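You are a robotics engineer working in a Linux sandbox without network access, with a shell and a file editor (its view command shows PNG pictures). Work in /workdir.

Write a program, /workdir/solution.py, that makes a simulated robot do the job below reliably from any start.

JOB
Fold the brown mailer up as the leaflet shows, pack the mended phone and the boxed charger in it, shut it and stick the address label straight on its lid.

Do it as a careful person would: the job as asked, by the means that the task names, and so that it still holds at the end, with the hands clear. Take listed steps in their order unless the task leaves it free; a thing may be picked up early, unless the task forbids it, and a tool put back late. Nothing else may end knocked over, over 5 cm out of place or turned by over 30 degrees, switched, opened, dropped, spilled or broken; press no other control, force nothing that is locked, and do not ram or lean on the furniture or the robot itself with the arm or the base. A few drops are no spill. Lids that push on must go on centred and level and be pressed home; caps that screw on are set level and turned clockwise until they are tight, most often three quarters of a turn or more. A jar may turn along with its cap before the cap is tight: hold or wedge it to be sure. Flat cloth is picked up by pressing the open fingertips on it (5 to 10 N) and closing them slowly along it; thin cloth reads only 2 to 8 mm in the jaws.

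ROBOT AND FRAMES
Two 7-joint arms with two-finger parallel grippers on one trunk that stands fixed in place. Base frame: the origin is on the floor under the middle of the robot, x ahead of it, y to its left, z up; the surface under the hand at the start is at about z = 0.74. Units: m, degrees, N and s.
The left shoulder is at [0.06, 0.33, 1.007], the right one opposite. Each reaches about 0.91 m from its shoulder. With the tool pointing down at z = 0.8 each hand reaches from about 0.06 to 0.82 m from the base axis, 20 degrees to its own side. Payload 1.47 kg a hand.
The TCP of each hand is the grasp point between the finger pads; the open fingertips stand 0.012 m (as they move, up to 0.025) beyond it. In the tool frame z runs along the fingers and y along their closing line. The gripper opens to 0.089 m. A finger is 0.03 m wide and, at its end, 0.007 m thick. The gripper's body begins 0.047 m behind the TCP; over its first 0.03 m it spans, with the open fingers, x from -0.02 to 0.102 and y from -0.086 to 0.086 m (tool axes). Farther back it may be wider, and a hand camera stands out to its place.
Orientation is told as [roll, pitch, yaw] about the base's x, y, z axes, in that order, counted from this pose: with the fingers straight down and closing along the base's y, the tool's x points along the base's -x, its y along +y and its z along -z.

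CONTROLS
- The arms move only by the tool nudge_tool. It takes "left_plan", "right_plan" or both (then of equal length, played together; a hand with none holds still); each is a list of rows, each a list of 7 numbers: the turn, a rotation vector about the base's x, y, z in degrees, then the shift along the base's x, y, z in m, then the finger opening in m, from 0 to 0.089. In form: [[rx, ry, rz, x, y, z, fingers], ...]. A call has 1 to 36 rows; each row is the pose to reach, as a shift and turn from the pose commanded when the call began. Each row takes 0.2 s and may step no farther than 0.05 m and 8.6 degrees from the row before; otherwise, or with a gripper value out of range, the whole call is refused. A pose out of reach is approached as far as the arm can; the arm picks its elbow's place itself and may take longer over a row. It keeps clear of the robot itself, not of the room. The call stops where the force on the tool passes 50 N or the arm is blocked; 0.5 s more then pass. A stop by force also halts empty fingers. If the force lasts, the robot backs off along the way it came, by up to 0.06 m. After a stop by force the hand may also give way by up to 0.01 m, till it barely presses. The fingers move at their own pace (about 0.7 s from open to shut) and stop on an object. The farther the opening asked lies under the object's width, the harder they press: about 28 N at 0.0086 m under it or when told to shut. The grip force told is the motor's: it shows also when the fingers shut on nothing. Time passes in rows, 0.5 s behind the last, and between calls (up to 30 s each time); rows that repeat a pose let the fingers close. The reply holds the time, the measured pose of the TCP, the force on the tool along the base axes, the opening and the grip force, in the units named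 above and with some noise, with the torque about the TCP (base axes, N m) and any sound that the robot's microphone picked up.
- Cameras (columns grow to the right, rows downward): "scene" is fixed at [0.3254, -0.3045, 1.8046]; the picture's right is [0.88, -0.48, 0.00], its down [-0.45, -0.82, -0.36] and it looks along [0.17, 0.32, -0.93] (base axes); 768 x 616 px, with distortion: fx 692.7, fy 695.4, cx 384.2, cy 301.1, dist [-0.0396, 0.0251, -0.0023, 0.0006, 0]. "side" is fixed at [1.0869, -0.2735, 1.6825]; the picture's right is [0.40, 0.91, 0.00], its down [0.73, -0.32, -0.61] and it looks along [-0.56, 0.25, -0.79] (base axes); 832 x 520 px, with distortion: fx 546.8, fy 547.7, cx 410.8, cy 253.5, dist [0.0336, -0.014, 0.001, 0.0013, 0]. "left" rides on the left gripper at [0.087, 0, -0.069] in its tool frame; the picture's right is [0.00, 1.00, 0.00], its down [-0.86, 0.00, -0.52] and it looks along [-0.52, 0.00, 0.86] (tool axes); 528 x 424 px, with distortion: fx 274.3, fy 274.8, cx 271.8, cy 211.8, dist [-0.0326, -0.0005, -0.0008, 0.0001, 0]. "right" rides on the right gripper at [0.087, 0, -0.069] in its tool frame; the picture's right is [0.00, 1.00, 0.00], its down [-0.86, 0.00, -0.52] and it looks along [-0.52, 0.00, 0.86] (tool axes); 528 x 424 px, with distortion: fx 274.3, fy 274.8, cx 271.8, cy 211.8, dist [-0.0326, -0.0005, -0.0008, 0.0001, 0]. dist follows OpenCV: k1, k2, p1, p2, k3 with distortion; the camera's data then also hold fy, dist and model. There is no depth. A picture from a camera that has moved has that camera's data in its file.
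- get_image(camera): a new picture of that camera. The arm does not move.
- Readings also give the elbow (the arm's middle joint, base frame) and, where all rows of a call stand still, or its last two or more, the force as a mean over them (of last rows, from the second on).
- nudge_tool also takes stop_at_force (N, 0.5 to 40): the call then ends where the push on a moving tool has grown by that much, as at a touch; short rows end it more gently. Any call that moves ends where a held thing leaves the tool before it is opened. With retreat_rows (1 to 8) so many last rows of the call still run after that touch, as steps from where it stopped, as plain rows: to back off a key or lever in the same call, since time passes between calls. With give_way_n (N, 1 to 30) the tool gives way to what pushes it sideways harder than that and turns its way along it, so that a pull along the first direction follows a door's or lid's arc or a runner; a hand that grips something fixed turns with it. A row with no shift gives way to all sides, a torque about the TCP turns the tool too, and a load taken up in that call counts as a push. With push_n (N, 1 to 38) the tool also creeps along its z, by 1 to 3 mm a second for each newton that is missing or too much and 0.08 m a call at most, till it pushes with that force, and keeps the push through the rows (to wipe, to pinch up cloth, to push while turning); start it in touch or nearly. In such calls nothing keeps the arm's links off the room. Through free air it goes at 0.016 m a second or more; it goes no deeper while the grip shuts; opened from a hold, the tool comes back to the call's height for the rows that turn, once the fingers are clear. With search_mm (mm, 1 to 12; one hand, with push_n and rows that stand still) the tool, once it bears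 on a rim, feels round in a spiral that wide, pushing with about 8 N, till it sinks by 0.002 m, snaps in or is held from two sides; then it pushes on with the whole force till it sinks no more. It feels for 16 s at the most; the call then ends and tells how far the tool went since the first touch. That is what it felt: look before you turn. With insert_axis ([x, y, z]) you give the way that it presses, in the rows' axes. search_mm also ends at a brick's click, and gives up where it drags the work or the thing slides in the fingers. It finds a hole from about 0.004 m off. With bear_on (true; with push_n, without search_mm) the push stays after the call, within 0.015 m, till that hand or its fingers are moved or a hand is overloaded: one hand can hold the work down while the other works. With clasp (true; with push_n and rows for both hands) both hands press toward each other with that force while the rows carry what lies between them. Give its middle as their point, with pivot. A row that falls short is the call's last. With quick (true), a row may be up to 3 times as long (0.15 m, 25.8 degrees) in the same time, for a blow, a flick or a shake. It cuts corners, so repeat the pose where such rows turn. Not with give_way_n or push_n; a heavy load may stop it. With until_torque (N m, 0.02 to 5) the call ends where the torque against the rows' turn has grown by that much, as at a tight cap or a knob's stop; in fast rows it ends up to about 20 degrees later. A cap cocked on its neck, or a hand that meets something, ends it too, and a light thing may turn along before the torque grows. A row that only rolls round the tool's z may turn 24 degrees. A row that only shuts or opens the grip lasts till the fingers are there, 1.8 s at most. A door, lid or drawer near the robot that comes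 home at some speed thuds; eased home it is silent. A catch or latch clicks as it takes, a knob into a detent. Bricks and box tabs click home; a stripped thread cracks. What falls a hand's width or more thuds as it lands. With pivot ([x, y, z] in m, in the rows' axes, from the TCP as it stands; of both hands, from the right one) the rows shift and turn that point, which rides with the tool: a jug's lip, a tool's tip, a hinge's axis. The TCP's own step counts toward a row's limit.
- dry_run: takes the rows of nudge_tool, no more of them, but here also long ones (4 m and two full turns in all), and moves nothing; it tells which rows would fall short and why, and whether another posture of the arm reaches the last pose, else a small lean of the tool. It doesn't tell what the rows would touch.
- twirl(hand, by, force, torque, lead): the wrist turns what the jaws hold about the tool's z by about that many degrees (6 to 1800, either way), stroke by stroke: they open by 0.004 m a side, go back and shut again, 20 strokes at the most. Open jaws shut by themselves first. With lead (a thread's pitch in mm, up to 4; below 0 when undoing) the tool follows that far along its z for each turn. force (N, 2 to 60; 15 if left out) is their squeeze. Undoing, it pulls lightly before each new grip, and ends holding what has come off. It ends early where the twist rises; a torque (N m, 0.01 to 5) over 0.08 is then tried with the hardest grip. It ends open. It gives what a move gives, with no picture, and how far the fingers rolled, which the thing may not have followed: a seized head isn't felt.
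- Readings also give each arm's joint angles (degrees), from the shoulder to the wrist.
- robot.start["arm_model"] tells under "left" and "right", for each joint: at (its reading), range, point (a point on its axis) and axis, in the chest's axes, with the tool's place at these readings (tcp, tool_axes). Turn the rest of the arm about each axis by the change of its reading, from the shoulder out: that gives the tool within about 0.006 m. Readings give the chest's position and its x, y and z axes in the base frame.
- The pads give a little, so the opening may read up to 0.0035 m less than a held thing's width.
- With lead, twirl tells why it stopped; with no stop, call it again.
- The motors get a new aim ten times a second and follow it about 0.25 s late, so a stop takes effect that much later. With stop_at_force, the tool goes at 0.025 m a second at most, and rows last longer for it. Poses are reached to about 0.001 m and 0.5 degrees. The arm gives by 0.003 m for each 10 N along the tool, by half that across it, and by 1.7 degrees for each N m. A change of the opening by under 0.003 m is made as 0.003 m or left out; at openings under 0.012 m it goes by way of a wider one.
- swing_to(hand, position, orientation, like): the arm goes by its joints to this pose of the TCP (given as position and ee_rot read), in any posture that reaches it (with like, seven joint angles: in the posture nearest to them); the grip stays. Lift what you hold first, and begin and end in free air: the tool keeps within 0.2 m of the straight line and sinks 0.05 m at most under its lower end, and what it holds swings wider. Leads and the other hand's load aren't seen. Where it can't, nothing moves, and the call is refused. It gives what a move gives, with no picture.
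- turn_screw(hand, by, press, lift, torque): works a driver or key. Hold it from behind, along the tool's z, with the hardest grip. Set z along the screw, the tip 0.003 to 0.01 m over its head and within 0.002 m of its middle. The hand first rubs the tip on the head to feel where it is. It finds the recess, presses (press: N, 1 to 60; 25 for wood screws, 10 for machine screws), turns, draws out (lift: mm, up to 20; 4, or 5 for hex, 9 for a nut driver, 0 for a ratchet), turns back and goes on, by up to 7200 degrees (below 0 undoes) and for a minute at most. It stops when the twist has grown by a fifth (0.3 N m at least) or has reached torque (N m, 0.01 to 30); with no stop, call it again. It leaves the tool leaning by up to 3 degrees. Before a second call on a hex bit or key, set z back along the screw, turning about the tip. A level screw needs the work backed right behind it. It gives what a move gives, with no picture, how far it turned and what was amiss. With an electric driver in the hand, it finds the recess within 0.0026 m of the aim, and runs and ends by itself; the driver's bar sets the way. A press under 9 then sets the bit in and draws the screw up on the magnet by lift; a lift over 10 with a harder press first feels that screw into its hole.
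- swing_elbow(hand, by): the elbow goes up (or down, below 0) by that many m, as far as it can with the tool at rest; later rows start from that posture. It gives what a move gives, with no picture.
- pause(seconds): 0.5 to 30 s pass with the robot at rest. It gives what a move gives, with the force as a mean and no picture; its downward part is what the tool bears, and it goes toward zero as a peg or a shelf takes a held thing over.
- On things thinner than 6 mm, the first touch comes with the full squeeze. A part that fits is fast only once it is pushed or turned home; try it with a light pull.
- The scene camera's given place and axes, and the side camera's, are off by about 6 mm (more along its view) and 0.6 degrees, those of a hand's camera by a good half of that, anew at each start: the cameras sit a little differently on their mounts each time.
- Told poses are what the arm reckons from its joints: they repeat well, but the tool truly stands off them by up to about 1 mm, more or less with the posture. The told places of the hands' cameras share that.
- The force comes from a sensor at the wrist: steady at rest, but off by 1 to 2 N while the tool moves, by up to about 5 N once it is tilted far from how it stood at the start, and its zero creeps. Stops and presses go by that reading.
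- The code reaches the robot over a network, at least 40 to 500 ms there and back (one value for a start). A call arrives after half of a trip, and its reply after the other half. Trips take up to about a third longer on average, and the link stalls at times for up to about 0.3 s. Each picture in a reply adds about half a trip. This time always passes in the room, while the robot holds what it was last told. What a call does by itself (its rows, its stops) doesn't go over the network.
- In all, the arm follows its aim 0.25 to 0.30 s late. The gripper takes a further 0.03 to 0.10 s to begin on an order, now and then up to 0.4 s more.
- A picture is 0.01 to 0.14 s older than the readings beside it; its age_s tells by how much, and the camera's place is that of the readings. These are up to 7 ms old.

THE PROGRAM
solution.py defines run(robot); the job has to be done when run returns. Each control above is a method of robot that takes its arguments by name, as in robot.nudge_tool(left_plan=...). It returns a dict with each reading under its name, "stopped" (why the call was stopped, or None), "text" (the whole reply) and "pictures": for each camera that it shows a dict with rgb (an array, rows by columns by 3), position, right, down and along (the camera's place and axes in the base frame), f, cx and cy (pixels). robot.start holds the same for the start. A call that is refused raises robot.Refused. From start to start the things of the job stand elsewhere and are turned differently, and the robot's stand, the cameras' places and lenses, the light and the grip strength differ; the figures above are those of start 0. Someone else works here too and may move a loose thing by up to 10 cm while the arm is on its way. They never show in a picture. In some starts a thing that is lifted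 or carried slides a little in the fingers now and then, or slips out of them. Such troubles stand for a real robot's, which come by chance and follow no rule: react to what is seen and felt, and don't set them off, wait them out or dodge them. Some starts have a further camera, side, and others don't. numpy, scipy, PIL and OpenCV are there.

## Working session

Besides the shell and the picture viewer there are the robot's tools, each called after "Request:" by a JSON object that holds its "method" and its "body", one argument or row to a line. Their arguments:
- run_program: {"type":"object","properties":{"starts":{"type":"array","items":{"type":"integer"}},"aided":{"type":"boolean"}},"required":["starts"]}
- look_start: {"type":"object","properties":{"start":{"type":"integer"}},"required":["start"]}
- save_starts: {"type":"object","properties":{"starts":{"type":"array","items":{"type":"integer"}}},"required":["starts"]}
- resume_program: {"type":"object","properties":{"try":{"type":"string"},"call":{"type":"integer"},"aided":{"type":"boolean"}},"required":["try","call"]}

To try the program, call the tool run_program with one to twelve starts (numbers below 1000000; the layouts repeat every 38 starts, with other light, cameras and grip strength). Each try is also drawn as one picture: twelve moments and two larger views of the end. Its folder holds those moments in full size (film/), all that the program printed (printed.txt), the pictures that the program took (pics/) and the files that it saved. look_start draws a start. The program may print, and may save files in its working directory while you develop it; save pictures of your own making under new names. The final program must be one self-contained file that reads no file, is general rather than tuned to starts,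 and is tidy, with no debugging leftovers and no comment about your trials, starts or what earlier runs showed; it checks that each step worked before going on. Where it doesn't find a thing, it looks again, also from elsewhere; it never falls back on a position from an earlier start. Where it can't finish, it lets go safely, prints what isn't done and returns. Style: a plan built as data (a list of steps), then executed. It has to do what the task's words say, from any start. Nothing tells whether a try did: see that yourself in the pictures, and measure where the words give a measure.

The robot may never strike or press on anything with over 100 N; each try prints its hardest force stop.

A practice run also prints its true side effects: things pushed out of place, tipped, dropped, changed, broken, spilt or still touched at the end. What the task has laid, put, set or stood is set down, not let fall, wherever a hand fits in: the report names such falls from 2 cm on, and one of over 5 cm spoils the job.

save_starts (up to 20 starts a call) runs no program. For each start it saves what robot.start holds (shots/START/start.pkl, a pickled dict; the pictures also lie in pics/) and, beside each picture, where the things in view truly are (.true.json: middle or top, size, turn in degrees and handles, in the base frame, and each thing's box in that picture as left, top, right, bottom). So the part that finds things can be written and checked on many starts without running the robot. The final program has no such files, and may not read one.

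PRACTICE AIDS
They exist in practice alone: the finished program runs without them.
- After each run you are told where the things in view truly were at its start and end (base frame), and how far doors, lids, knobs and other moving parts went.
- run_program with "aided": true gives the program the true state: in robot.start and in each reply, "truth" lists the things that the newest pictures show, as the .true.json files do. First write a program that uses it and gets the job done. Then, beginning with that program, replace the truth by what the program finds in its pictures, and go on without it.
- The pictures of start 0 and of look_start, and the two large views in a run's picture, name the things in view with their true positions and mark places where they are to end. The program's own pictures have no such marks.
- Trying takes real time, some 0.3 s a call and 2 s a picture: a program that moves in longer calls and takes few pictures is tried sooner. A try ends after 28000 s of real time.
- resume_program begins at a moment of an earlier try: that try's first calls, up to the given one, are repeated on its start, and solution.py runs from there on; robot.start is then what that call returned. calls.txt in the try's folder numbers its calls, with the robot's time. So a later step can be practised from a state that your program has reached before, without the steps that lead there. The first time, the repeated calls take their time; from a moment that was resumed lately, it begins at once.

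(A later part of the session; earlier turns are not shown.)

```bash
cd /workdir; wc -l src/*.py; cat src/a_base.py; cat src/mk; cat src/h_log.py
```

```text
  327 src/a_base.py
  114 src/b_shape.py
  343 src/b_sight.py
  899 src/c_steps.py
    7 src/h_cfg.py
  100 src/h_log.py
   17 src/h_res.py
   94 src/h_truth.py
 1901 total
"""Fold a card mailer, pack a phone and a charger in it, shut it and stick a label on its lid.

The job is the list PLAN at the end of the file.  Lengths are in mm, angles in degrees, forces in N.
The mailer's own axes are u (from the front wall to the lid), v (to the left) and z (up from the table).
"""
import itertools
import re
from collections import namedtuple
from contextlib import suppress
from functools import partial

import cv2
import numpy as np
from scipy import ndimage
from scipy.spatial.transform import Rotation

TABLE = 740.0
LEFT, RIGHT = 1, -1
SIDE = {LEFT: 'left', RIGHT: 'right'}
RIGHT_SHOULDER = 60, -330
Z = np.array([0.0, 0.0, 1.0])
DOWN = np.diag([-1.0, 1.0, -1.0])


class Trouble(Exception):
    """A step cannot go on as planned."""


# ---------------------------------------------------------------- geometry
# A hand's pose is the vector [x, y, z of the fingertips, yaw, lean toward x, lean toward y, opening].

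def cosd(angle):
    return np.cos(np.radians(angle))


def sind(angle):
    return np.sin(np.radians(angle))


def wrap(angle, period=360):
    return (angle + period / 2) % period - period / 2


def rot(axis, angle):
    return Rotation.from_rotvec(np.asarray(axis, float) * np.radians(angle)).as_matrix()


def turn_between(start, end):
    return np.degrees(Rotation.from_matrix(end @ start.T).as_rotvec())


def finger_length(opening):
    """How far the fingertips stand beyond the TCP."""
    return np.interp(opening, [0, 4, 15, 30, 50, 70, 89], [24.1, 24.5, 25.2, 24.8, 22.9, 18.7, 12.3])


def attitude(pose):
    return rot([-pose[5], pose[4], 0], 1) @ rot(Z, pose[3]) @ DOWN


def tcp(pose):
    axes = attitude(pose)
    return pose[:3] - axes[:, 2] * finger_length(pose[6]), axes


def pose_like(pose, tip, axes):
    """The pose with this tip and these tool axes, and with the opening and nearly the yaw of the given one."""
    back = -axes[:, 2]
    lean = back[:2] / max(np.hypot(*back[:2]), 1e-9) * np.degrees(np.arccos(np.clip(back[2], -1, 1)))
    spin = rot([-lean[1], lean[0], 0], -1) @ axes @ DOWN
    yaw = pose[3] + wrap(np.degrees(np.arctan2(spin[1, 0], spin[0, 0])) - pose[3])
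    return np.array([*tip, yaw, *lean, pose[6]])


def shifted(pose, by):
    return np.r_[pose[:3] + by, pose[3:]]


def raised(pose, by):
    return shifted(pose, by * Z)


def at_height(pose, z):
    return raised(pose, TABLE + z - pose[2])


def opened(pose, opening):
    """Another opening with the fingertips kept in place."""
    return np.r_[pose[:6], opening]


def gripped(pose, opening):
    """Another opening with the wrist kept in place, for fingers that stop on a thing."""
    growth = finger_length(opening) - finger_length(pose[6])
    return opened(shifted(pose, attitude(pose)[:, 2] * growth), opening)


def resting(pose, z):
    """The pose at the height where its lowest fingertip corner is at z."""
    corners = np.array([(x, y * (pose[6] / 2 + 6.5), 0) for x in (-15, 15) for y in (-1, 1)])
    return at_height(pose, z - (corners @ attitude(pose).T)[:, 2].min())


def arc(centre, radius, angles, sign=1, gap=0):
    """Points beside a panel that swings up about a crease; at angle 0 the panel lies along sign."""
    return [(centre[0] + sign * (radius * cosd(a) + gap * sind(a)), centre[1] + radius * sind(a) - gap * cosd(a))
            for a in angles]


class Frame:
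    """Axes that lie on the table."""

    def __init__(self, x, y, yaw):
        self.x, self.y, self.yaw = x, y, yaw
        self.origin, self.axes = np.array([x, y, TABLE]), rot(Z, yaw)

    def place(self, points):
        return self.origin + np.asarray(points, float) @ self.axes.T

    def local(self, points):
        return (np.asarray(points, float) - self.origin) @ self.axes

    def toward(self, other, share):
        return Frame(*(self.origin + share * (other.origin - self.origin))[:2], self.yaw + share * (other.yaw - self.yaw))

    def distance(self, other):
        """How far a point 130 mm from the middle lies off, at about the most."""
        return max(np.linalg.norm(other.origin - self.origin), 2.3 * abs(wrap(other.yaw - self.yaw)))

    def carrying(self, pose, goal):
        """Where a hand's pose goes when it rides with these axes to the goal."""
        return pose_like(pose, goal.place(self.local(pose[:3])), goal.axes @ self.axes.T @ attitude(pose))

    def pose(self, hand, at, yaw=180, lean=(0, 0), opening=0, point=(0, 0, 0)):
        """The pose that puts a point of the fingertips at a place; given for the left, mirrored for the right hand."""
        mirror = np.array([1, hand, 1])
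        lean = self.axes[:2, :2] @ (mirror[:2] * lean)
        pose = np.array([0, 0, 0, 180 + hand * (yaw - 180) + self.yaw, *lean, opening], float)
        return shifted(pose, self.place(mirror * at) - attitude(pose) @ (mirror * point))


ROOM = Frame(0, 0, 0)


# ---------------------------------------------------------------- arms

class Arms:
    """Moves both hands through poses and keeps the newest readings."""

    def __init__(self, robot):
        self.robot, self.now, self.clicks = robot, robot.start, 0
        self.pose, self.aim = {}, {}
        for hand in SIDE:
            opening = min(self.opening(hand), 89)
            self.pose[hand] = np.array([0, 0, 0, 180, 0, 0, opening if opening > 4 else 0], float)
            self.sync(hand)

    def measured(self, hand):
        turn = Rotation.from_euler('xyz', self.now[SIDE[hand] + '_ee_rot'], degrees=True)
        return 1000 * np.array(self.now[SIDE[hand] + '_position']), turn.as_matrix() @ DOWN

    def opening(self, hand):
        return 1000 * self.now[SIDE[hand] + '_opening']

    def force(self, hand):
        return np.array(self.now[SIDE[hand] + '_ft_force'])

    def joints(self, hand):
        return np.array(self.now[SIDE[hand] + '_joint angles'], float)

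    def sync(self, hand):
        """Take the measured pose as the commanded one."""
        place, axes = self.aim[hand] = self.measured(hand)
        self.pose[hand] = pose_like(self.pose[hand], place + axes[:, 2] * finger_length(self.pose[hand][6]), axes)

    def rows(self, ways, step, turn):
        """Cut the ways of one or both hands into rows of at most this step and turn."""
        rows, last = [], {hand: self.pose[hand] for hand in ways}
        for i in range(max(map(len, ways.values()))):
            goal = {hand: way[min(i, len(way) - 1)] for hand, way in ways.items()}
            need = max(max(np.linalg.norm(tcp(goal[h])[0] - tcp(last[h])[0]) / step,
                           np.linalg.norm(goal[h][3:6] - last[h][3:6]) / turn) for h in ways)
            count = max(1, int(np.ceil(need - 1e-6)))
            rows += [{h: last[h] + (goal[h] - last[h]) * k / count for h in ways} for k in range(1, count + 1)]
            last = goal
        return rows

    def plan_row(self, hand, pose):
        place, axes = tcp(pose)
        return [*turn_between(self.aim[hand][1], axes).tolist(), *((place - self.aim[hand][0]) / 1000).tolist(),
                float(np.clip(pose[6], 0, 89)) / 1000]

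    def move(self, ways, step=40, turn=7.5, dwell=0, loaded=False, **options):
        """Go through the poses {hand: [pose, ...]}.  Tells whether the end was reached without an asked-for stop."""
        rows = self.rows(ways, step, turn)
        rows += rows[-1:] * dwell
        setbacks = 0
        while rows:
            far = [any(np.linalg.norm(turn_between(self.aim[h][1], attitude(row[h]))) > 170 for h in ways)
                   for row in rows[:36]]
            part = rows[:far.index(True)] if any(far) else rows[:36]
            plans = {SIDE[h] + '_plan': [self.plan_row(h, row[h]) for row in part] for h in ways}
            self.now = self.robot.nudge_tool(**plans, **options)
            self.clicks += 'heard: click' in self.now['text']
            short = re.search(r'out of reach.*', self.now['text'])
            why = self.now['stopped'] or (short and short.group())
            for hand in ways:
                self.pose[hand], self.aim[hand] = part[-1][hand], tcp(part[-1][hand])
                if why or 'push_n' in options:
                    self.sync(hand)
            if not why:
                rows = rows[len(part):]
                continue
            if 'as was asked' in why:
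                return False
            setbacks += 1
            if setbacks > 6 or not ('out of reach' in why or 'left the tool' in why and not loaded):
                raise Trouble(why)
            rest = rows[int(re.search(r'row (\d+)', why).group(1)) - ('left the tool' in why):]
            rows = self.rows({h: [row[h] for row in rest] for h in ways}, step, turn) if rest else []
        return True

    def go(self, hand, *way, **options):
        return self.move({hand: way}, **options)

    def settle(self, hand, *way, **options):
        """Move, come to rest and count from the measured pose."""
        self.go(hand, *way, dwell=1, **options)
        self.sync(hand)

    def bear(self, hand, force):
        """Press straight down and keep pressing."""
        self.go(hand, self.pose[hand], dwell=4, push_n=force, bear_on=True, insert_axis=[0, 0, -1])

    def press(self, hand, pose, force):
        self.settle(hand, raised(pose, 20), raised(pose, 3))
        self.bear(hand, force / 2)
        self.bear(hand, force)

    def lift(self, hand, by=25):
        self.settle(hand, raised(self.pose[hand], by), step=15)

    def chain(self, hand, joints):
        """The TCP, the tool's axes, and each joint's axis and place at these joint angles."""
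        model = self.robot.start['arm_model'][SIDE[hand]]
        turn, shift, axes, points = np.eye(3), 1000 * np.array(self.robot.start['chest position']), [], []
        for axis, point, zero, angle in zip(np.array(model['axis']), 1000 * np.array(model['point']), model['at'], joints):
            axes.append(turn @ axis)
            points.append(turn @ point + shift)
            own = rot(axis / np.linalg.norm(axis), angle - zero)
            turn, shift = turn @ own, shift + turn @ (point - own @ point)
        return (turn @ model['tcp'] * 1000 + shift, turn @ np.array(model['tool_axes']).T,
                np.array(axes), np.array(points))

    def solve(self, hand, pose, joints):
        """Joint angles near the given ones that reach the pose with the third joint kept, and the miss."""
        place, axes = tcp(pose)
        joints, free = np.array(joints, float), [0, 1, 3, 4, 5, 6]
        for _ in range(60):
            at, tool, hinges, points = self.chain(hand, joints)
            miss = np.r_[place - at, 200 * np.radians(turn_between(tool, axes))]
            if np.abs(miss).max() < 1:
                break
            slope = np.vstack([np.cross(hinges, at - points).T, 200 * hinges.T])[:, free]
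            change = slope.T @ np.linalg.solve(slope @ slope.T + 100 * np.eye(6), miss)
            joints[free] += np.degrees(change) * min(1, 0.4 / np.abs(change).max())
            joints[[4, 6]] = wrap(joints[[4, 6]])
            joints[[3, 5]] = np.clip(joints[[3, 5]], (20, 2 if joints[5] > 0 else -95), 178)
        return joints, np.abs(miss).max()

    def posture(self, hand, pose):
        """The elbow-up posture for a pose with the least twisted forearm."""
        found = [self.solve(hand, pose, [20, 10, 0, 130, twist, 50, 0]) for twist in (0, 90, -90)]
        return min(found, key=lambda f: (round(f[1] / 10), abs(f[0][4])))[0]

    def swing(self, hand, pose, posture=None, splits=2):
        """Go by the joints, through free air, with the opening as it is; in stages if the robot finds no way in one."""
        pose = opened(pose, self.pose[hand][6])
        place, axes = tcp(pose)
        posture = self.posture(hand, pose) if posture is None else posture
        try:
            self.now = self.robot.swing_to(
                hand=SIDE[hand], position=(place / 1000).tolist(), like=posture.tolist(),
                orientation=Rotation.from_matrix(axes @ DOWN).as_euler('xyz', degrees=True).tolist())
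        except self.robot.Refused:
            if not splits:
                raise
            halfway = (self.joints(hand) + posture) / 2
            place, axes = self.chain(hand, halfway)[:2]
            place[2] = max(place[2], TABLE + 170) + 15
            self.swing(hand, pose_like(pose, place + axes[:, 2] * finger_length(pose[6]), axes), halfway, splits - 1)
            return self.swing(hand, pose, posture, splits - 1)
        self.pose[hand], self.aim[hand] = pose, (place, axes)
        if self.now['stopped']:
            self.sync(hand)
            raise Trouble(self.now['stopped'])

    def travel(self, hand, pose):
        """Go through free air: straight where the hand hardly turns, else by the joints."""
        if np.linalg.norm(pose[3:6] - self.pose[hand][3:6]) < 25:
            self.go(hand, pose)
        else:
            self.swing(hand, pose)

    def lowest(self, hand, start, end):
        """How low above the table the TCP comes between two postures."""
        return min(self.chain(hand, joints)[0][2] for joints in np.linspace(start, end, 9)) - TABLE

    def safe_postures(self, hand, way, wall):
        """The postures for the first pose from which the whole way is reached clear of limits, table and the wall at this y."""
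        found = []
        for twist, bend in ((0, -50), (90, 50), (-90, 50), (170, 50), (-170, 50)):
            chain = [[20, 10, 0, 130, twist, bend, 0]]
            for pose in way:
                joints, miss = self.solve(hand, pose, chain[-1])
                points = self.chain(hand, joints)[3]
                if (miss > 1 or joints[3] > 168 or abs(joints[4]) > 168 or abs(joints[6]) > 160
                        or not 12 < abs(joints[5]) < (120 if joints[5] > 0 else 88)
                        or len(chain) > 1 and np.abs(joints - chain[-1]).max() > 60
                        or points[3:6, 1].max() > wall or points[5, 2] < TABLE + 90):
                    break
                chain.append(joints)
            else:
                found.append(chain[1])
        return found


#!/bin/sh
# mk [hooks]: with no hook the notes are left out
cd /workdir/src
if [ $# = 0 ]; then cat a_base.py b_shape.py b_sight.py c_steps.py | grep -v 'job\.note(' > ../solution.py
else cat a_base.py b_shape.py b_sight.py c_steps.py "$@" > ../solution.py; fi
python3 -c "compile(open('../solution.py').read(),'s','exec')"; date
# ======== dev hook: logging and recording
import pickle,time,traceback
LOG=open('log.txt','w') if not globals().get('FAKE') else None
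def log(*a):
    if LOG: print(*a,file=LOG,flush=True)
SH={'front wall':'F','back wall':'B','lid':'lid','tuck flap':'tuck','left front ear':'lfe','right front ear':'rfe','left back ear':'lbe','right back ear':'rbe','left outer wall':'lo','left wall top':'lt','left inner wall':'li','right outer wall':'ro','right wall top':'rt','right inner wall':'ri','left lid wing':'lw','right lid wing':'rw'}
TN={'phone':('mended phone',90),'charger':('boxed charger',0),'label':('address label',90)}
def true_frame(T):
    m=T['brown mailer']; yaw=m['yaw']+90
    pts=[(T['brown mailer '+k]['pivot'][:2],v) for k,v in (('left outer wall',(0,.0933)),('right outer wall',(0,-.0933)),('front wall',(-.0515,0)),('back wall',(.0515,0))) if 'pivot' in T.get('brown mailer '+k,{})]+[(m['centre'][:2],(0,0))]
    A=np.array([p for p,_ in pts]); B=np.array([v for _,v in pts])
    if np.ptp(B,axis=0).max()>0.15:
        a=A-A.mean(0); c=B-B.mean(0); yaw=np.degrees(np.arctan2((c[:,0]*a[:,1]-c[:,1]*a[:,0]).sum(),(a*c).sum()))
    o=1000*(A.mean(0)-rot(Z,yaw)[:2,:2]@B.mean(0))
    return Frame(o[0],o[1],wrap(yaw))
def true_folds(T): return {k:T['brown mailer '+k]['now'] for k in SH if 'now' in T.get('brown mailer '+k,{})}
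def true_thing(T,name):
    t=T[TN[name][0]]; return Frame(1000*t['centre'][0],1000*t['centre'][1],wrap(t['yaw']+TN[name][1])),1000*t['foot_top_z'][0]-TABLE
def hands(arms,F):
    out=''
    for h in SIDE:
        p,R=arms.measured(h); out+=' | %s %.0f %.0f %.0f F%.0f %.0f %.0f o%.1f'%(SIDE[h][0],*F.local(p+R[:,2]*finger_length(arms.opening(h))),*arms.force(h),arms.opening(h))
    return out
def err(F,G,per=360): d=G.local(F.origin); return 'e(%.1f %.1f %.1f)'%(d[0],d[1],wrap(F.yaw-G.yaw,per))
def caller():
    return '/'.join(f.name for f in traceback.extract_stack()[-8:-2] if f.name not in('run','attempt','see','<module>','hold','track','grab','find','g','move','go','settle','record','_note','_attempt','pictures'))[-36:]
def xyz(F): return float(F.x),float(F.y),float(F.yaw)
class Spy:
    def __init__(s,r): s.r=r; s.start=r.start; s.Refused=r.Refused; s.calls=0; s.n=0; s.T={}; s.P={}; s.rec=[]; s.states=[]; s.notes=[]
    def __getattr__(s,n):
        f=getattr(s.r,n)
        def g(**k):
            try: r=f(**k)
            except s.Refused as e:
                if n!='get_image': log('   REFUSED',n,str(e)[:300])
                raise
            s.calls+=1
            if n=='get_image':
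                s.T.update({t['name']:t for t in r.get('truth',[])}); s.P[k['camera']]=s.n; s.n+=1
            else:
                notes=[l for l in r['text'].split('\n') if not l.startswith(('clock','left_','right_','chest','left joints','right joints','stops so far','hardest','truth'))]
                if notes: log('   note[%s]:'%caller(),str(notes)[:200])
                if r['left_elbow'][1]>.44: log('   ELBOW',caller(),r['left_elbow'])
            return r
        return g
    def save(s): pickle.dump(dict(rec=s.rec,states=s.states,start={k:v for k,v in s.start.items() if k!='pictures'}),open('rec.pkl','wb'))
MARKS=[]
_fit,_spot=fit,spot
def fit(*a,**k): r=_fit(*a,**k); MARKS.append('%d/%d'%(r.matched,r.seen)); return r
def spot(*a,**k): r=_spot(*a,**k); MARKS.append('s%.2f'%r[1]); return r
_Sight=Sight
class Sight(_Sight):
    def record(s,kind,**extra):
        spy=s.robot; spy.rec.append(dict(kind=kind,where=caller(),pics=spy.P,truth=spy.T,now={k:v for k,v in s.arms.now.items() if k not in('pictures','truth')},prior=xyz(s.box),expected=dict(s.expected),**extra))
        spy.T,spy.P={},{}; spy.save(); return spy.rec[-1]
    def pictures(s,cameras=CAMERAS):
        v=super().pictures(cameras); s.record('survey' if 'survey' in caller() else 'look'); return v
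    def tell(s,kind,extra='',**more):
        r=s.robot.rec[-1]; r.update(more); T=r['truth']; r['kind']=r['kind'] if r['kind']=='survey' else kind; txt='%.0f %.0f %.1f '%xyz(s.box)
        if 'brown mailer' in T:
            F=true_frame(T); TF=true_folds(T); txt='%.0f %.0f %.1f '%xyz(F)+err(s.box,F)+(' TILT%d'%T['brown mailer']['tilt'] if T['brown mailer'].get('tilt',0)>1 else '')
            txt+=''.join(' %s=%.0f'%(SH[k],v)+('/%.0f'%s.folds[k] if abs(s.folds[k]-v)>6 and kind=='track' else '') for k,v in TF.items() if abs(v)>3 or abs(s.folds[k]-v)>6)
        else: txt+=' '.join('%s~%.0f'%(SH[k],v) for k,v in s.folds.items() if abs(v)>3)
        log('%3d %4.0fs %s [%s]'%(len(s.robot.rec)-1,s.arms.now['clock'],kind,r['where']),' '.join(MARKS),extra,txt,hands(s.arms,s.box)); MARKS.clear()
    def survey(s,views):
        try: super().survey(views)
        finally: s.tell('survey','edge %.1f'%s.edge+str({k:np.round(xyz(v)).tolist() for k,v in s.places.items()}))
    def track(s,folds,finished=True):
        ok=super().track(folds,finished); s.tell('track','' if ok else 'LOST',folds=folds); return ok
    def find(s,name):
        p=super().find(name); T=s.robot.rec[-1]['truth']; t=T.get(TN[name][0])
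        s.tell('find','%s %s '%(name,p and np.round(xyz(p)).tolist())+(err(p,true_thing(T,name)[0],180) if p and t else '')+(' true %s y%s t%s z%s'%(t['centre'],t['yaw'],t['tilt'],t['foot_top_z']) if t else ''),name=name); return p
def _note(job,tag):
    if globals().get('FAKE'): return 'style' in tag and G_STYLES.append(tag)
    if 'truth' in job.robot.start and tag in NOTES:
        try: job.robot.get_image(camera='side')
        except job.robot.Refused: job.robot.get_image(camera='scene')
        job.sight.record('note'); T=job.robot.rec[-1]['truth']; t=T.get('address label')
        job.sight.tell('note',tag+(' label %s y%s t%s'%(t['centre'],t['yaw'],t['tilt']) if t and tag in('near','pressed','withdrawn') else ''))
    else: log('     ',tag,hands(job.arms,job.box))
NOTES=('near','withdrawn')
G_STYLES=[]
Job.note=_note
_run=run; _attempt=attempt
def state(job):
    s=job.sight; GR={BASE:'BASE',SIDE_WALL:'SIDE_WALL',FRONT_WALL:'FRONT_WALL'}
    return dict(errors=np.array(s.errors).tolist(),table={k:v.tolist() for k,v in s.table.items()},box=xyz(s.box),edge=float(s.edge),places={k:xyz(v) for k,v in s.places.items()},
        expected={k:float(v) for k,v in s.expected.items()},folds={k:float(v) for k,v in s.folds.items()},holding=job.holding and (GR[job.holding[0]],job.holding[1]),locked=list(job.locked),
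        pose={h:job.arms.pose[h].tolist() for h in SIDE},aim={h:[a.tolist() for a in job.arms.aim[h]] for h in SIDE},now={k:v for k,v in job.arms.now.items() if k not in('pictures','truth','arm_model')})
def attempt(job,step):
    if not globals().get('FAKE'):
        job.robot.states.append(dict(step=step.name,call=job.robot.calls,**state(job))); job.robot.save(); log('==',step.name,'@%d'%job.robot.calls)
    amiss=_attempt(job,step)
    if amiss: log('   AMISS',amiss)
    return amiss
def run(robot):
    t=time.time()
    try: _run(robot if globals().get('FAKE') else Spy(robot))
    except Exception: log(traceback.format_exc()); raise
    log('real',time.time()-t)
```

```bash
cd /workdir; sed -n 1,470p src/c_steps.py
```

```text
# ---------------------------------------------------------------- the state of the work

class Job:
    """What is known of the work, and which hand holds the mailer how."""

    def __init__(self, robot):
        self.robot, self.arms = robot, Arms(robot)
        self.sight = Sight(robot, self.arms)
        self.holding, self.locked, self.label_hold, self.setbacks = None, set(), None, 0

    @property
    def box(self):
        return self.sight.box

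    def see(self, folds=None, finished=True):
        """Look at the mailer; folds are the angles toward which its creases have just been worked."""
        if not self.sight.track(folds or {}, finished):
            raise Trouble('the mailer is not in sight')
        return self.box

    def find(self, name):
        place = self.sight.find(name)
        if not place:
            raise Trouble(f'the {name} is not in sight')
        return place

    def hold(self, grip=None, hand=None):
        """Have the mailer held with this grip of this hand alone, or not at all."""
        if self.holding == (grip, hand):
            return
        if self.holding:
            old_grip, old_hand = self.holding
            self.holding = None
            old_grip.release(self, old_hand)
        if grip:
            grip.take(self, hand)
            self.holding = grip, hand


def beside(box, hand, yaw, opening=0):
    """A pose to wait in: beside the mailer, and not too near the shoulder."""
    return box.pose(hand, (max(-10, 385 - box.x), 200, 200), yaw, opening=opening)


def wait(job, hand, yaw, opening=0):
    """Rise and go to wait beside the mailer."""
    arms = job.arms
    if arms.pose[hand][2] < TABLE + 110:
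        arms.go(hand, at_height(arms.pose[hand], 150))
    arms.travel(hand, beside(job.box, hand, yaw, opening))


def make_way(job, hand, yaw, goal):
    """Wait clear of the mailer's way to the goal."""
    wait(job, hand, yaw)
    job.arms.go(hand, beside(Frame(goal.x, hand * max(hand * goal.y, hand * job.box.y), 0), hand, yaw))


def withdraw(job, hand):
    """Open the fingers a little, draw the hand back along them and up, and go to look at the mailer from the side."""
    arms, box = job.arms, job.box
    arms.sync(hand)
    if arms.pose[hand][2] < TABLE + 130:
        pose = gripped(arms.pose[hand], min(89, arms.opening(hand) + 12))
        back = shifted(pose, -60 * attitude(pose)[:, 2])
        arms.go(hand, pose, dwell=2)
        arms.settle(hand, back, at_height(back, max(150, back[2] - TABLE)), step=15)
    outward = hand * max(0, 190 - hand * box.local(arms.pose[hand][:3])[1])
    arms.go(hand, at_height(shifted(arms.pose[hand], outward * box.axes[:, 1]), 190))
    arms.travel(hand, raised(beside(box, hand, 270, 40), 15 * job.setbacks))


def let_go(job, folds=None):
    """After a setback: bring the working hand clear, then the holding one, and look again."""
    holder = job.holding and job.holding[1]
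    moves = [partial(withdraw, job, hand) for hand in SIDE if hand != holder]
    moves += [job.hold, partial(withdraw, job, holder)] if holder else []
    for move in moves + ([partial(job.see, folds, False)] if job.sight.places else []):
        with suppress(Trouble, job.robot.Refused):
            move()


# ---------------------------------------------------------------- room on the table
# A zone is (points of its outline in the mailer's axes, the height from which it is taken up).

def zone(u0, u1, v0, v1, z):
    return outline_points(rectangle(u0, u1, v0, v1), 12), z


FLAT_BLANK = [(np.concatenate([outline_points(panel.corners, 15) for panel in PANELS.values()]), 0)]
SIDE_WORK = {RIGHT: [zone(-52, 52, -224, 224, 0), zone(-60, 140, -140, 140, 30), zone(-100, 137, -330, -93, 24)],
             LEFT: [zone(-52, 52, -125, 224, 0), zone(-60, 140, -140, 140, 30), zone(-100, 137, 93, 330, 24)]}
ROLL_WORK = [zone(-70, 60, -150, 150, 0), zone(-60, 150, -140, 140, 30), zone(-55, 55, -215, 215, 15), zone(-25, 60, -325, 325, 36)]
BOX_WORK = [zone(-70, 60, -100, 100, 0), zone(-70, 170, -120, 120, 40), zone(20, 125, 93, 190, 36)]


def crowding(job, frame, zones, wanted=12):
    """By how much the zones lack the wanted room from the other things when the mailer lies at this frame."""
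    lack = 0
    for points, height in zones:
        points = frame.place(points)
        for place, half, top in job.sight.obstacles():
            if top > height:
                beyond = np.abs(place.local(points)[:, :2]) - half
                gaps = np.linalg.norm(np.maximum(beyond, 0), axis=1) + np.minimum(beyond.max(axis=1), 0)
                lack += max(0, wanted - gaps.min()) * (1 if height == 0 or top > 40 else 0.03)
    return lack


def roomy_place(job, zones, xs, y_range, liked, allowed=bool):
    """The square-on place for the mailer nearest to the liked one that leaves room for the zones."""
    places = [Frame(x, y, 0) for x in xs for y in np.arange(y_range[0], y_range[1] + 1, 5)]
    return min(filter(allowed, places), key=lambda p: crowding(job, p, zones) + 0.02 * np.hypot(p.x - liked[0], p.y - liked[1]))


def roomy_way(job, start, goal):
    """Frames from the start to the goal, by a detour where the flat blank would brush something."""
    def way(forward, sideways, turned):
        via = Frame(start.x + forward * (goal.x - start.x), (start.y + goal.y) / 2 + sideways,
                    start.yaw + turned * (goal.yaw - start.yaw))
        return [a.toward(b, t) for a, b in ((start, via), (via, goal)) for t in (0.25, 0.5, 0.75, 1)]

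    def cost(frames):
        length = sum(a.distance(b) for a, b in zip([start] + frames, frames))
        return sum(crowding(job, frame, FLAT_BLANK, 6) for frame in frames) + 0.1 * length

    return min(itertools.starmap(way, itertools.product((0.5, 0, 1), (0, -25, 25, -50, 50), (0.5, 0.15, 0.85))), key=cost)


def side_place(job, hand):
    """Where the tray lies, overhanging the table's edge, while this hand works on its side."""
    edge = job.sight.edge
    easy = np.interp(edge, (280, 480), (-40, 50))
    liked = np.clip(job.box.y, -easy, easy) if easy > 0 else hand * easy
    return roomy_place(job, SIDE_WORK[hand], [edge + 26], sorted((hand * (easy + 35), -hand * 210)), (edge, liked))


# ---------------------------------------------------------------- ways to hold the mailer

Grip = namedtuple('Grip', 'take release')


def over_base(box, hand, u, v, z):
    return box.pose(hand, (u, v, z), np.interp(hand * box.y, (80, 200), (5, 20)), opening=44)


def take_base(job, hand):
    """Press the open fingers on the floor of the tray."""
    wait(job, hand, 30)
    box = job.see()
    u, v = (16, 50) if hand == RIGHT else (0, 36)
    job.arms.go(hand, over_base(box, hand, -5, 150, 170), over_base(box, hand, -12, v, 120), over_base(box, hand, -8, v, 75))
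    job.arms.press(hand, over_base(box, hand, u, v, 3), 20)
    job.see()


def release_base(job, hand):
    box = job.box
    job.arms.lift(hand)
    job.arms.go(hand, over_base(box, hand, -10, 40, 75), over_base(box, hand, -15, 50, 120), over_base(box, hand, -5, 150, 170),
                beside(box, hand, 30))


def take_side_wall(job, hand):
    """Pinch a finished double wall from above."""
    arms = job.arms
    wait(job, hand, 180, 40)
    box = job.see()
    arms.go(hand, *[box.pose(hand, at, 180, opening=40) for at in ((-10, 170, 170), (0, 90, 130), (0, 90, 38))], dwell=1)
    arms.go(hand, box.pose(hand, (0, 90, 38)), dwell=3)
    arms.go(hand, box.pose(hand, (0, 90, 32)), step=3, dwell=1)
    if not 6 < arms.opening(hand) < 14:
        raise Trouble('the side wall is not between the fingers')
    job.see()


def release_side_wall(job, hand):
    arms, box = job.arms, job.box
    arms.go(hand, raised(arms.pose[hand], 5))
    arms.go(hand, opened(arms.pose[hand], 36), dwell=2)
    arms.go(hand, box.pose(hand, (-4, 90, 130), opening=36), box.pose(hand, (-10, 170, 170), opening=36),
            beside(box, hand, 200, 36))


def on_front_wall(job, wall, height, yaw, opening=0):
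    """A hand's place, lean and opening astride a front wall at this angle; the lean keeps a locked box from tipping."""
    lean = 1 if job.locked == set(SIDE) else min(wall + 7, 87) - 90
    return (-52 - 48 * cosd(wall) + (height - 48) * sind(lean), 58, height), yaw, (lean, 0), opening


def take_front_wall(job, hand, yaw=270):
    """Pinch the front wall from above."""
    arms = job.arms
    wait(job, hand, yaw, 34)
    box, wall = job.see(), job.sight.folds['front wall']

    def at(height, opening):
        return box.pose(hand, *on_front_wall(job, wall, height, yaw, opening))

    arms.go(hand, box.pose(hand, (-40, 160, 160), yaw, opening=34), at(100, 34), at(37, 34), dwell=1)
    arms.go(hand, at(37, 0), dwell=3)
    if box.x > job.sight.edge + 55:
        arms.go(hand, at(33, 0), step=3, dwell=1)
    if not 1.2 < arms.opening(hand) < 6:
        raise Trouble('the front wall is not between the fingers')
    job.see()


def release_front_wall(job, hand, yaw=270):
    arms = job.arms
    pose = at_height(arms.pose[hand], 37)
    arms.go(hand, pose)
    arms.go(hand, opened(pose, 26), dwell=2)
    arms.go(hand, opened(shifted(pose, -60 * attitude(pose)[:, 2]), 26), job.box.pose(hand, (-40, 160, 160), yaw, opening=26),
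            beside(job.box, hand, yaw, 26))


BASE = Grip(take_base, release_base)
SIDE_WALL = Grip(take_side_wall, release_side_wall)
FRONT_WALL = Grip(take_front_wall, release_front_wall)


# ---------------------------------------------------------------- moving the mailer

def drag_blank(job):
    """Drag the blank with two fingertips until its front wall overhangs the table's edge."""
    arms, edge = job.arms, job.sight.edge
    liked = min(side_place(job, RIGHT).y, np.interp(edge, (380, 480), (-20, -110)))
    goal = roomy_place(job, FLAT_BLANK, [edge + 78], (-170, np.interp(edge, (280, 380), (-10, 40))), (edge, liked))
    job.hold()
    for hand in SIDE:
        arms.travel(hand, ROOM.pose(hand, (job.box.x - 10, 160 + hand * job.box.y, 190), 270))
    hover = None
    for _ in range(12):
        start = job.see()
        if abs(start.x - goal.x) < 4 and abs(start.y - goal.y) < 14 and abs(start.yaw) < 2.5:
            return
        slip = np.clip(0.12 * (goal.origin - start.origin), -15, 15)
        touch = {hand: shifted(Frame(start.x, start.y, start.yaw / 2).pose(hand, (0, 121, 6), 270), -slip) for hand in SIDE}
        if hover is None or hover.distance(start) > 15:
            hover = start
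            arms.move({h: [at_height(arms.pose[h], 110), at_height(touch[h], 110), at_height(touch[h], 45)] for h in SIDE}, dwell=1)
            continue
        arms.move({h: [raised(touch[h], 20), touch[h], raised(touch[h], -4), raised(touch[h], -8)] for h in SIDE}, dwell=1)
        job.note('preload')
        beyond = 1.12 + min(0.5, 2 / start.distance(goal))
        way = [start.toward(frame, beyond) for frame in roomy_way(job, start, goal)]
        arms.move({h: [start.carrying(arms.pose[h], frame) for frame in way] for h in SIDE}, step=9, turn=4, dwell=1)
        job.note('dragged blank')
        arms.move({h: [at_height(arms.pose[h], 45)] for h in SIDE}, dwell=1)
        for hand in SIDE:
            arms.sync(hand)
        hover = job.sight.box = goal
    raise Trouble('the blank does not follow the fingers')


def slide(job, hand, goal):
    """Slide the mailer to the goal by the front wall that the hand holds."""
    arms, start = job.arms, job.box
    pose = at_height(arms.pose[hand], 38)
    way = start, Frame(start.x + np.clip(goal.x - start.x, -60, 15), goal.y, 0), goal
    arms.go(hand, *[start.carrying(pose, frame) for frame in way], step=12, turn=2, dwell=1, loaded=True)
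    job.sight.box = goal


def carry(job, goal):
    """Take the mailer by its front wall, slide it to the goal and let go."""
    job.hold()
    make_way(job, RIGHT, 100, goal)
    take_front_wall(job, LEFT, 90)
    slide(job, LEFT, goal)
    release_front_wall(job, LEFT, 90)
    if job.see().distance(goal) > 12:
        raise Trouble('the mailer is not where it was slid to')


def ready_side(job, hand):
    """Have the tray lie right for the work on one side, held by the other hand."""
    box, goal = job.box, side_place(job, hand)
    overhang = Frame(*box.place((0, hand * 146, 0))[:2], 0).x - job.sight.edge
    if not 17 < overhang < 35 or abs(box.y - goal.y) > 20 or abs(box.yaw) > 5:
        carry(job, goal)
    job.hold(BASE, -hand)


def carry_box(job):
    """Set the box back from the edge, to where there is room to finish it."""
    xs = np.arange(max(job.sight.edge + 65, 450), 561, 10)
    carry(job, roomy_place(job, BOX_WORK, xs, (-130, 60), (500, -25)))


# ---------------------------------------------------------------- folding

def scoop(box, hand, u, v, z, yaw=175, outward=0):
    """Shut fingers that slope up toward the robot, to get under card that overhangs the table's edge."""
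    return box.pose(hand, (u, v, z), yaw, (-45, outward), point=(15, 0, 0))


def crease_back_wall(job):
    """Hold the back wall down and lift the floor; with the floor laid down again the back wall stays aslant."""
    arms = job.arms
    drag_blank(job)
    box = job.box
    arms.move({h: [at_height(arms.pose[h], max(70, arms.pose[h][2] - TABLE)), box.pose(h, (20, 135, 130) if h == LEFT else (50, 190, 150))] for h in SIDE})
    arms.swing(LEFT, scoop(box, LEFT, -70, 42, 110))
    hold = resting(box.pose(RIGHT, (92, 50, 3), 180, (10, 0), 50), 3)
    arms.move({RIGHT: [raised(hold, 100), raised(hold, 20)],
               LEFT: [scoop(box, LEFT, -110, 42, 60), scoop(box, LEFT, -125, 42, 30)]})
    arms.press(RIGHT, hold, 20)
    box = job.see()

    def under(points):
        return [scoop(box, LEFT, u, 42, z) for u, z in points]

    arms.settle(LEFT, *under([(-125, -17)]))
    arms.go(LEFT, *under([(-99, -17)]), dwell=1)
    arms.go(LEFT, *under(arc((51.5, 1.5), 148, range(0, 96, 5), -1, 1.5)), step=15, dwell=1)
    arms.go(LEFT, *under(arc((51.5, 1.5), 148, range(90, 29, -6), -1, 1.5) + [(-125, 70)]), step=20)
    arms.lift(RIGHT, 30)
    down = [(92, 150)] + arc((51.5, 1.5), 85, range(60, 4, -5), -1, -8)
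    arms.move({RIGHT: [box.pose(RIGHT, (u, 50, z)) for u, z in down], LEFT: [arms.pose[LEFT], *under([(-125, 30)])]},
              step=20, dwell=1)
    arms.lift(RIGHT, 40)
    arms.move({RIGHT: [at_height(arms.pose[RIGHT], 150), box.pose(RIGHT, (40, 170, 190))],
               LEFT: [at_height(arms.pose[LEFT], 110), *under([(-70, 115)])]})


def stand_back_wall(job):
    """Bend the back wall far over the floor, so that it springs back to upright."""
    arms, box = job.arms, job.box
    arms.swing(RIGHT, box.pose(RIGHT, (150, 104, 200), 270))
    arms.swing(LEFT, box.pose(LEFT, (-50, 20, 130), -85, (-55, 0)))
    hold = resting(box.pose(LEFT, (-30, -20, 3), -85, (-55, 0)), 3)
    arms.go(LEFT, raised(hold, 40))
    arms.press(LEFT, hold, 22)
    box = job.see()

    def at(u, v, z):
        return box.pose(RIGHT, (u, v, z), 270)

    def on_wing(angle):
        return at(65.5 + 151 * cosd(angle), 104, 151 * sind(angle) - np.interp(angle, (50, 90), (32, 17)))

    def on_back(angle, radius=134, v=104):
        return at(59.5 + radius * cosd(angle), v, radius * sind(angle) + 2)

    arms.settle(RIGHT, at(194, 104, 140), at(200, 104, 55))
    arms.go(RIGHT, *map(on_wing, range(37, 90, 4)), *map(on_back, range(93, 130, 4)),
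            on_back(128, 100, 60), on_back(130, 54, 25), step=15, dwell=1)
    arms.go(RIGHT, at(25, 25, 43), at(15, 25, 30), step=12, dwell=1)
    arms.go(RIGHT, at(10, 25, 30), step=1, dwell=6, push_n=28)
    arms.go(RIGHT, at(18, 25, 38), at(35, 25, 50), at(70, 25, 55), at(150, 25, 55), at(150, 104, 130), step=20)
    arms.go(RIGHT, at(140, 200, 200), at(0, 210, 200))
    arms.lift(LEFT)
    arms.go(LEFT, box.pose(LEFT, (-70, 20, 130), -85, (-55, 0)))


def stand_front_wall(job):
    """Scoop the front wall up at the table's edge and bend it over the floor."""
    arms = job.arms
    if not 66 < job.box.x - job.sight.edge < 89 and job.sight.folds['front wall'] < 20:
        drag_blank(job)
    arms.travel(LEFT, scoop(job.box, LEFT, -75, 42, 115))
    arms.go(LEFT, scoop(job.box, LEFT, -125, 42, 40))
    job.hold(BASE, RIGHT)
    box = job.box

    def under(points):
        return [scoop(box, LEFT, u, 42, z) for u, z in points]

    arms.settle(LEFT, *under([(-125, 40), (-125, -17)]))
    arms.go(LEFT, *under([(-97, -17), (-97, 10)] + arc((-51.5, 1.5), 50, range(25, 134, 6), -1, 2)), step=12, dwell=1)
    arms.go(LEFT, shifted(arms.pose[LEFT], (6, 0, -5)), step=1, dwell=4, push_n=24, insert_axis=[0, 0, -1])
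    arms.go(LEFT, *under(arc((-51.5, 1.5), 50, range(125, 64, -15), -1, 2) + [(-110, 70), (-95, 100)]),
            scoop(box, LEFT, -75, 100, 125))
    job.hold()


def fold_ear(job, hand, end):
    """Push one ear (end: -1 front, 1 back) far into the tray from the side, so that it springs back to square."""
    arms = job.arms
    ready_side(job, hand)
    box, dodge = job.box, 20 if end > 0 else 0

    def at(inward, v, z=31, away=0):
        away -= np.interp(box.x, (310, 370), (12, 0)) if end < 0 else 0
        return box.pose(hand, (end * (51.5 - inward), v, z), 100 + away, (-away, 55 - abs(away) / 6), point=(15, 0, 0))

    if arms.pose[hand][2] > TABLE + 100:
        arms.travel(hand, at(40 if end < 0 else 63, 190, 160))
    arms.go(hand, at(-30, 150, 70 if end < 0 else 80), at(-30, 150, 50), at(-32, 127), dwell=1)
    arms.go(hand, at(-8, 127), at(10, 124), at(24, 110, 34), at(34, 91, 38, dodge / 4), at(35, 73, 37, dodge * 0.6),
            at(27, 62, 34, dodge), at(15, 56, 31, dodge), step=10, dwell=2)
    arms.go(hand, at(27, 62, 34, dodge), at(35, 74, 35, dodge * 0.6), at(38, 84, 80, dodge * 0.6), at(38, 150, 80), step=20)


def raise_side(job, hand):
    """Scoop one side's flap up at the table's edge, so that it stays aslant."""
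    arms = job.arms
    ready_side(job, hand)
    box = job.box

    def at(u, v, z):
        return scoop(box, hand, u, v, z, 170, -14)

    def lifting(angles):
        return [at(-36, v, z - 14) for v, z in arc((93.3, 1.5), 53, angles, 1, 6)]

    if arms.pose[hand][2] < TABLE + 100:
        arms.go(hand, box.pose(hand, (-11.5, 190, 160), 100, (0, 55), point=(15, 0, 0)))
    arms.travel(hand, at(-30, 150, 135))
    arms.settle(hand, at(-60, 146, 80), at(-66, 146, 30), at(-66, 146, -17))
    arms.go(hand, at(-38, 146, -17), *lifting(range(5, 81, 5)), step=10, dwell=1)
    arms.go(hand, *lifting((70, 55, 40, 25)), at(-75, 146, 20), at(-75, 140, 80), at(-60, 140, 150), step=25)


def handy(box):
    """Whether the right hand can hold the front wall with its camera turned outward."""
    ahead, inward = box.place((-55, -58, 0))[:2] - RIGHT_SHOULDER
    return np.hypot(ahead, inward) > 315 and inward < 1.1 * ahead


def square_tray(job):
    """Set the tray back from the edge, hold its front wall upright and push its back wall upright by a wing."""
    arms = job.arms
    xs = np.arange(max(job.sight.edge + 62, 380), 561, 10)
    goal = roomy_place(job, ROLL_WORK, xs, (-190, 60), (460, -25), handy)
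    job.note(f'style room {goal.x} {goal.y} {crowding(job, goal, ROLL_WORK):.0f} {handy(job.box)}')
    if not handy(job.box):
        carry(job, goal)
    job.hold()
    make_way(job, LEFT, 180, goal)
    job.hold(FRONT_WALL, RIGHT)
    slide(job, RIGHT, goal)
    arms.go(RIGHT, *[goal.pose(RIGHT, *on_front_wall(job, 87, height, 270)) for height in (37, 33)], step=3, turn=3, dwell=1)
    box = job.see({'front wall': 87, 'right outer wall': 32})

    def behind(u, v, z=112):
        return box.pose(LEFT, (u, v, z), 180, (0, 40), point=(-15, 0, 0))

    arms.go(LEFT, behind(0, 215, 160), behind(125, 190, 130), behind(125, 104))
    arms.go(LEFT, behind(44, 104), step=14, dwell=1)
    job.note('pushed')
    arms.go(LEFT, behind(95, 104), behind(95, 190, 130), behind(0, 215, 150), step=25)


def roll_side(job, hand, grip):
    """Raise one outer wall, roll the inner wall over the ears and press its tab into the slot."""
    if hand in job.locked:
        return
    job.hold(grip, -hand)
    arms, box, clicks = job.arms, job.box, job.arms.clicks

    def straddling(angle, radius, outer):
        """One finger lies on the outer wall at this height, the other is at this angle and radius from its top."""
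        inner, outer = np.array([93.3 - radius * sind(angle), 62.5 + radius * cosd(angle)]), np.array([95, outer])
        gap = inner - outer
        return box.pose(hand, (6, *(inner + outer) / 2), 180, (0, np.degrees(np.arctan2(gap[1], -gap[0]))), np.hypot(*gap))

    def on_outer_wall(lean, height, opening):
        at = (6, 93.3 + height * sind(lean) + 1.5 * cosd(lean), 1.5 + height * cosd(lean) - 1.5 * sind(lean))
        return box.pose(hand, at, 180, (0, lean), opening, (0, -opening / 2, 0))

    def inside(z, v, lean=0, opening=89, yaw=200, u=12):
        return box.pose(hand, (u, v, z), yaw, (0, lean), opening, (15, opening / 2, 0))

    def entering(v, z, lean, opening):
        return box.pose(hand, (6, v + opening / 2 * cosd(lean), z - opening / 2 * sind(lean)), 180, (0, lean), opening)

    arms.travel(hand, entering(215, 150, 40, 0))
```

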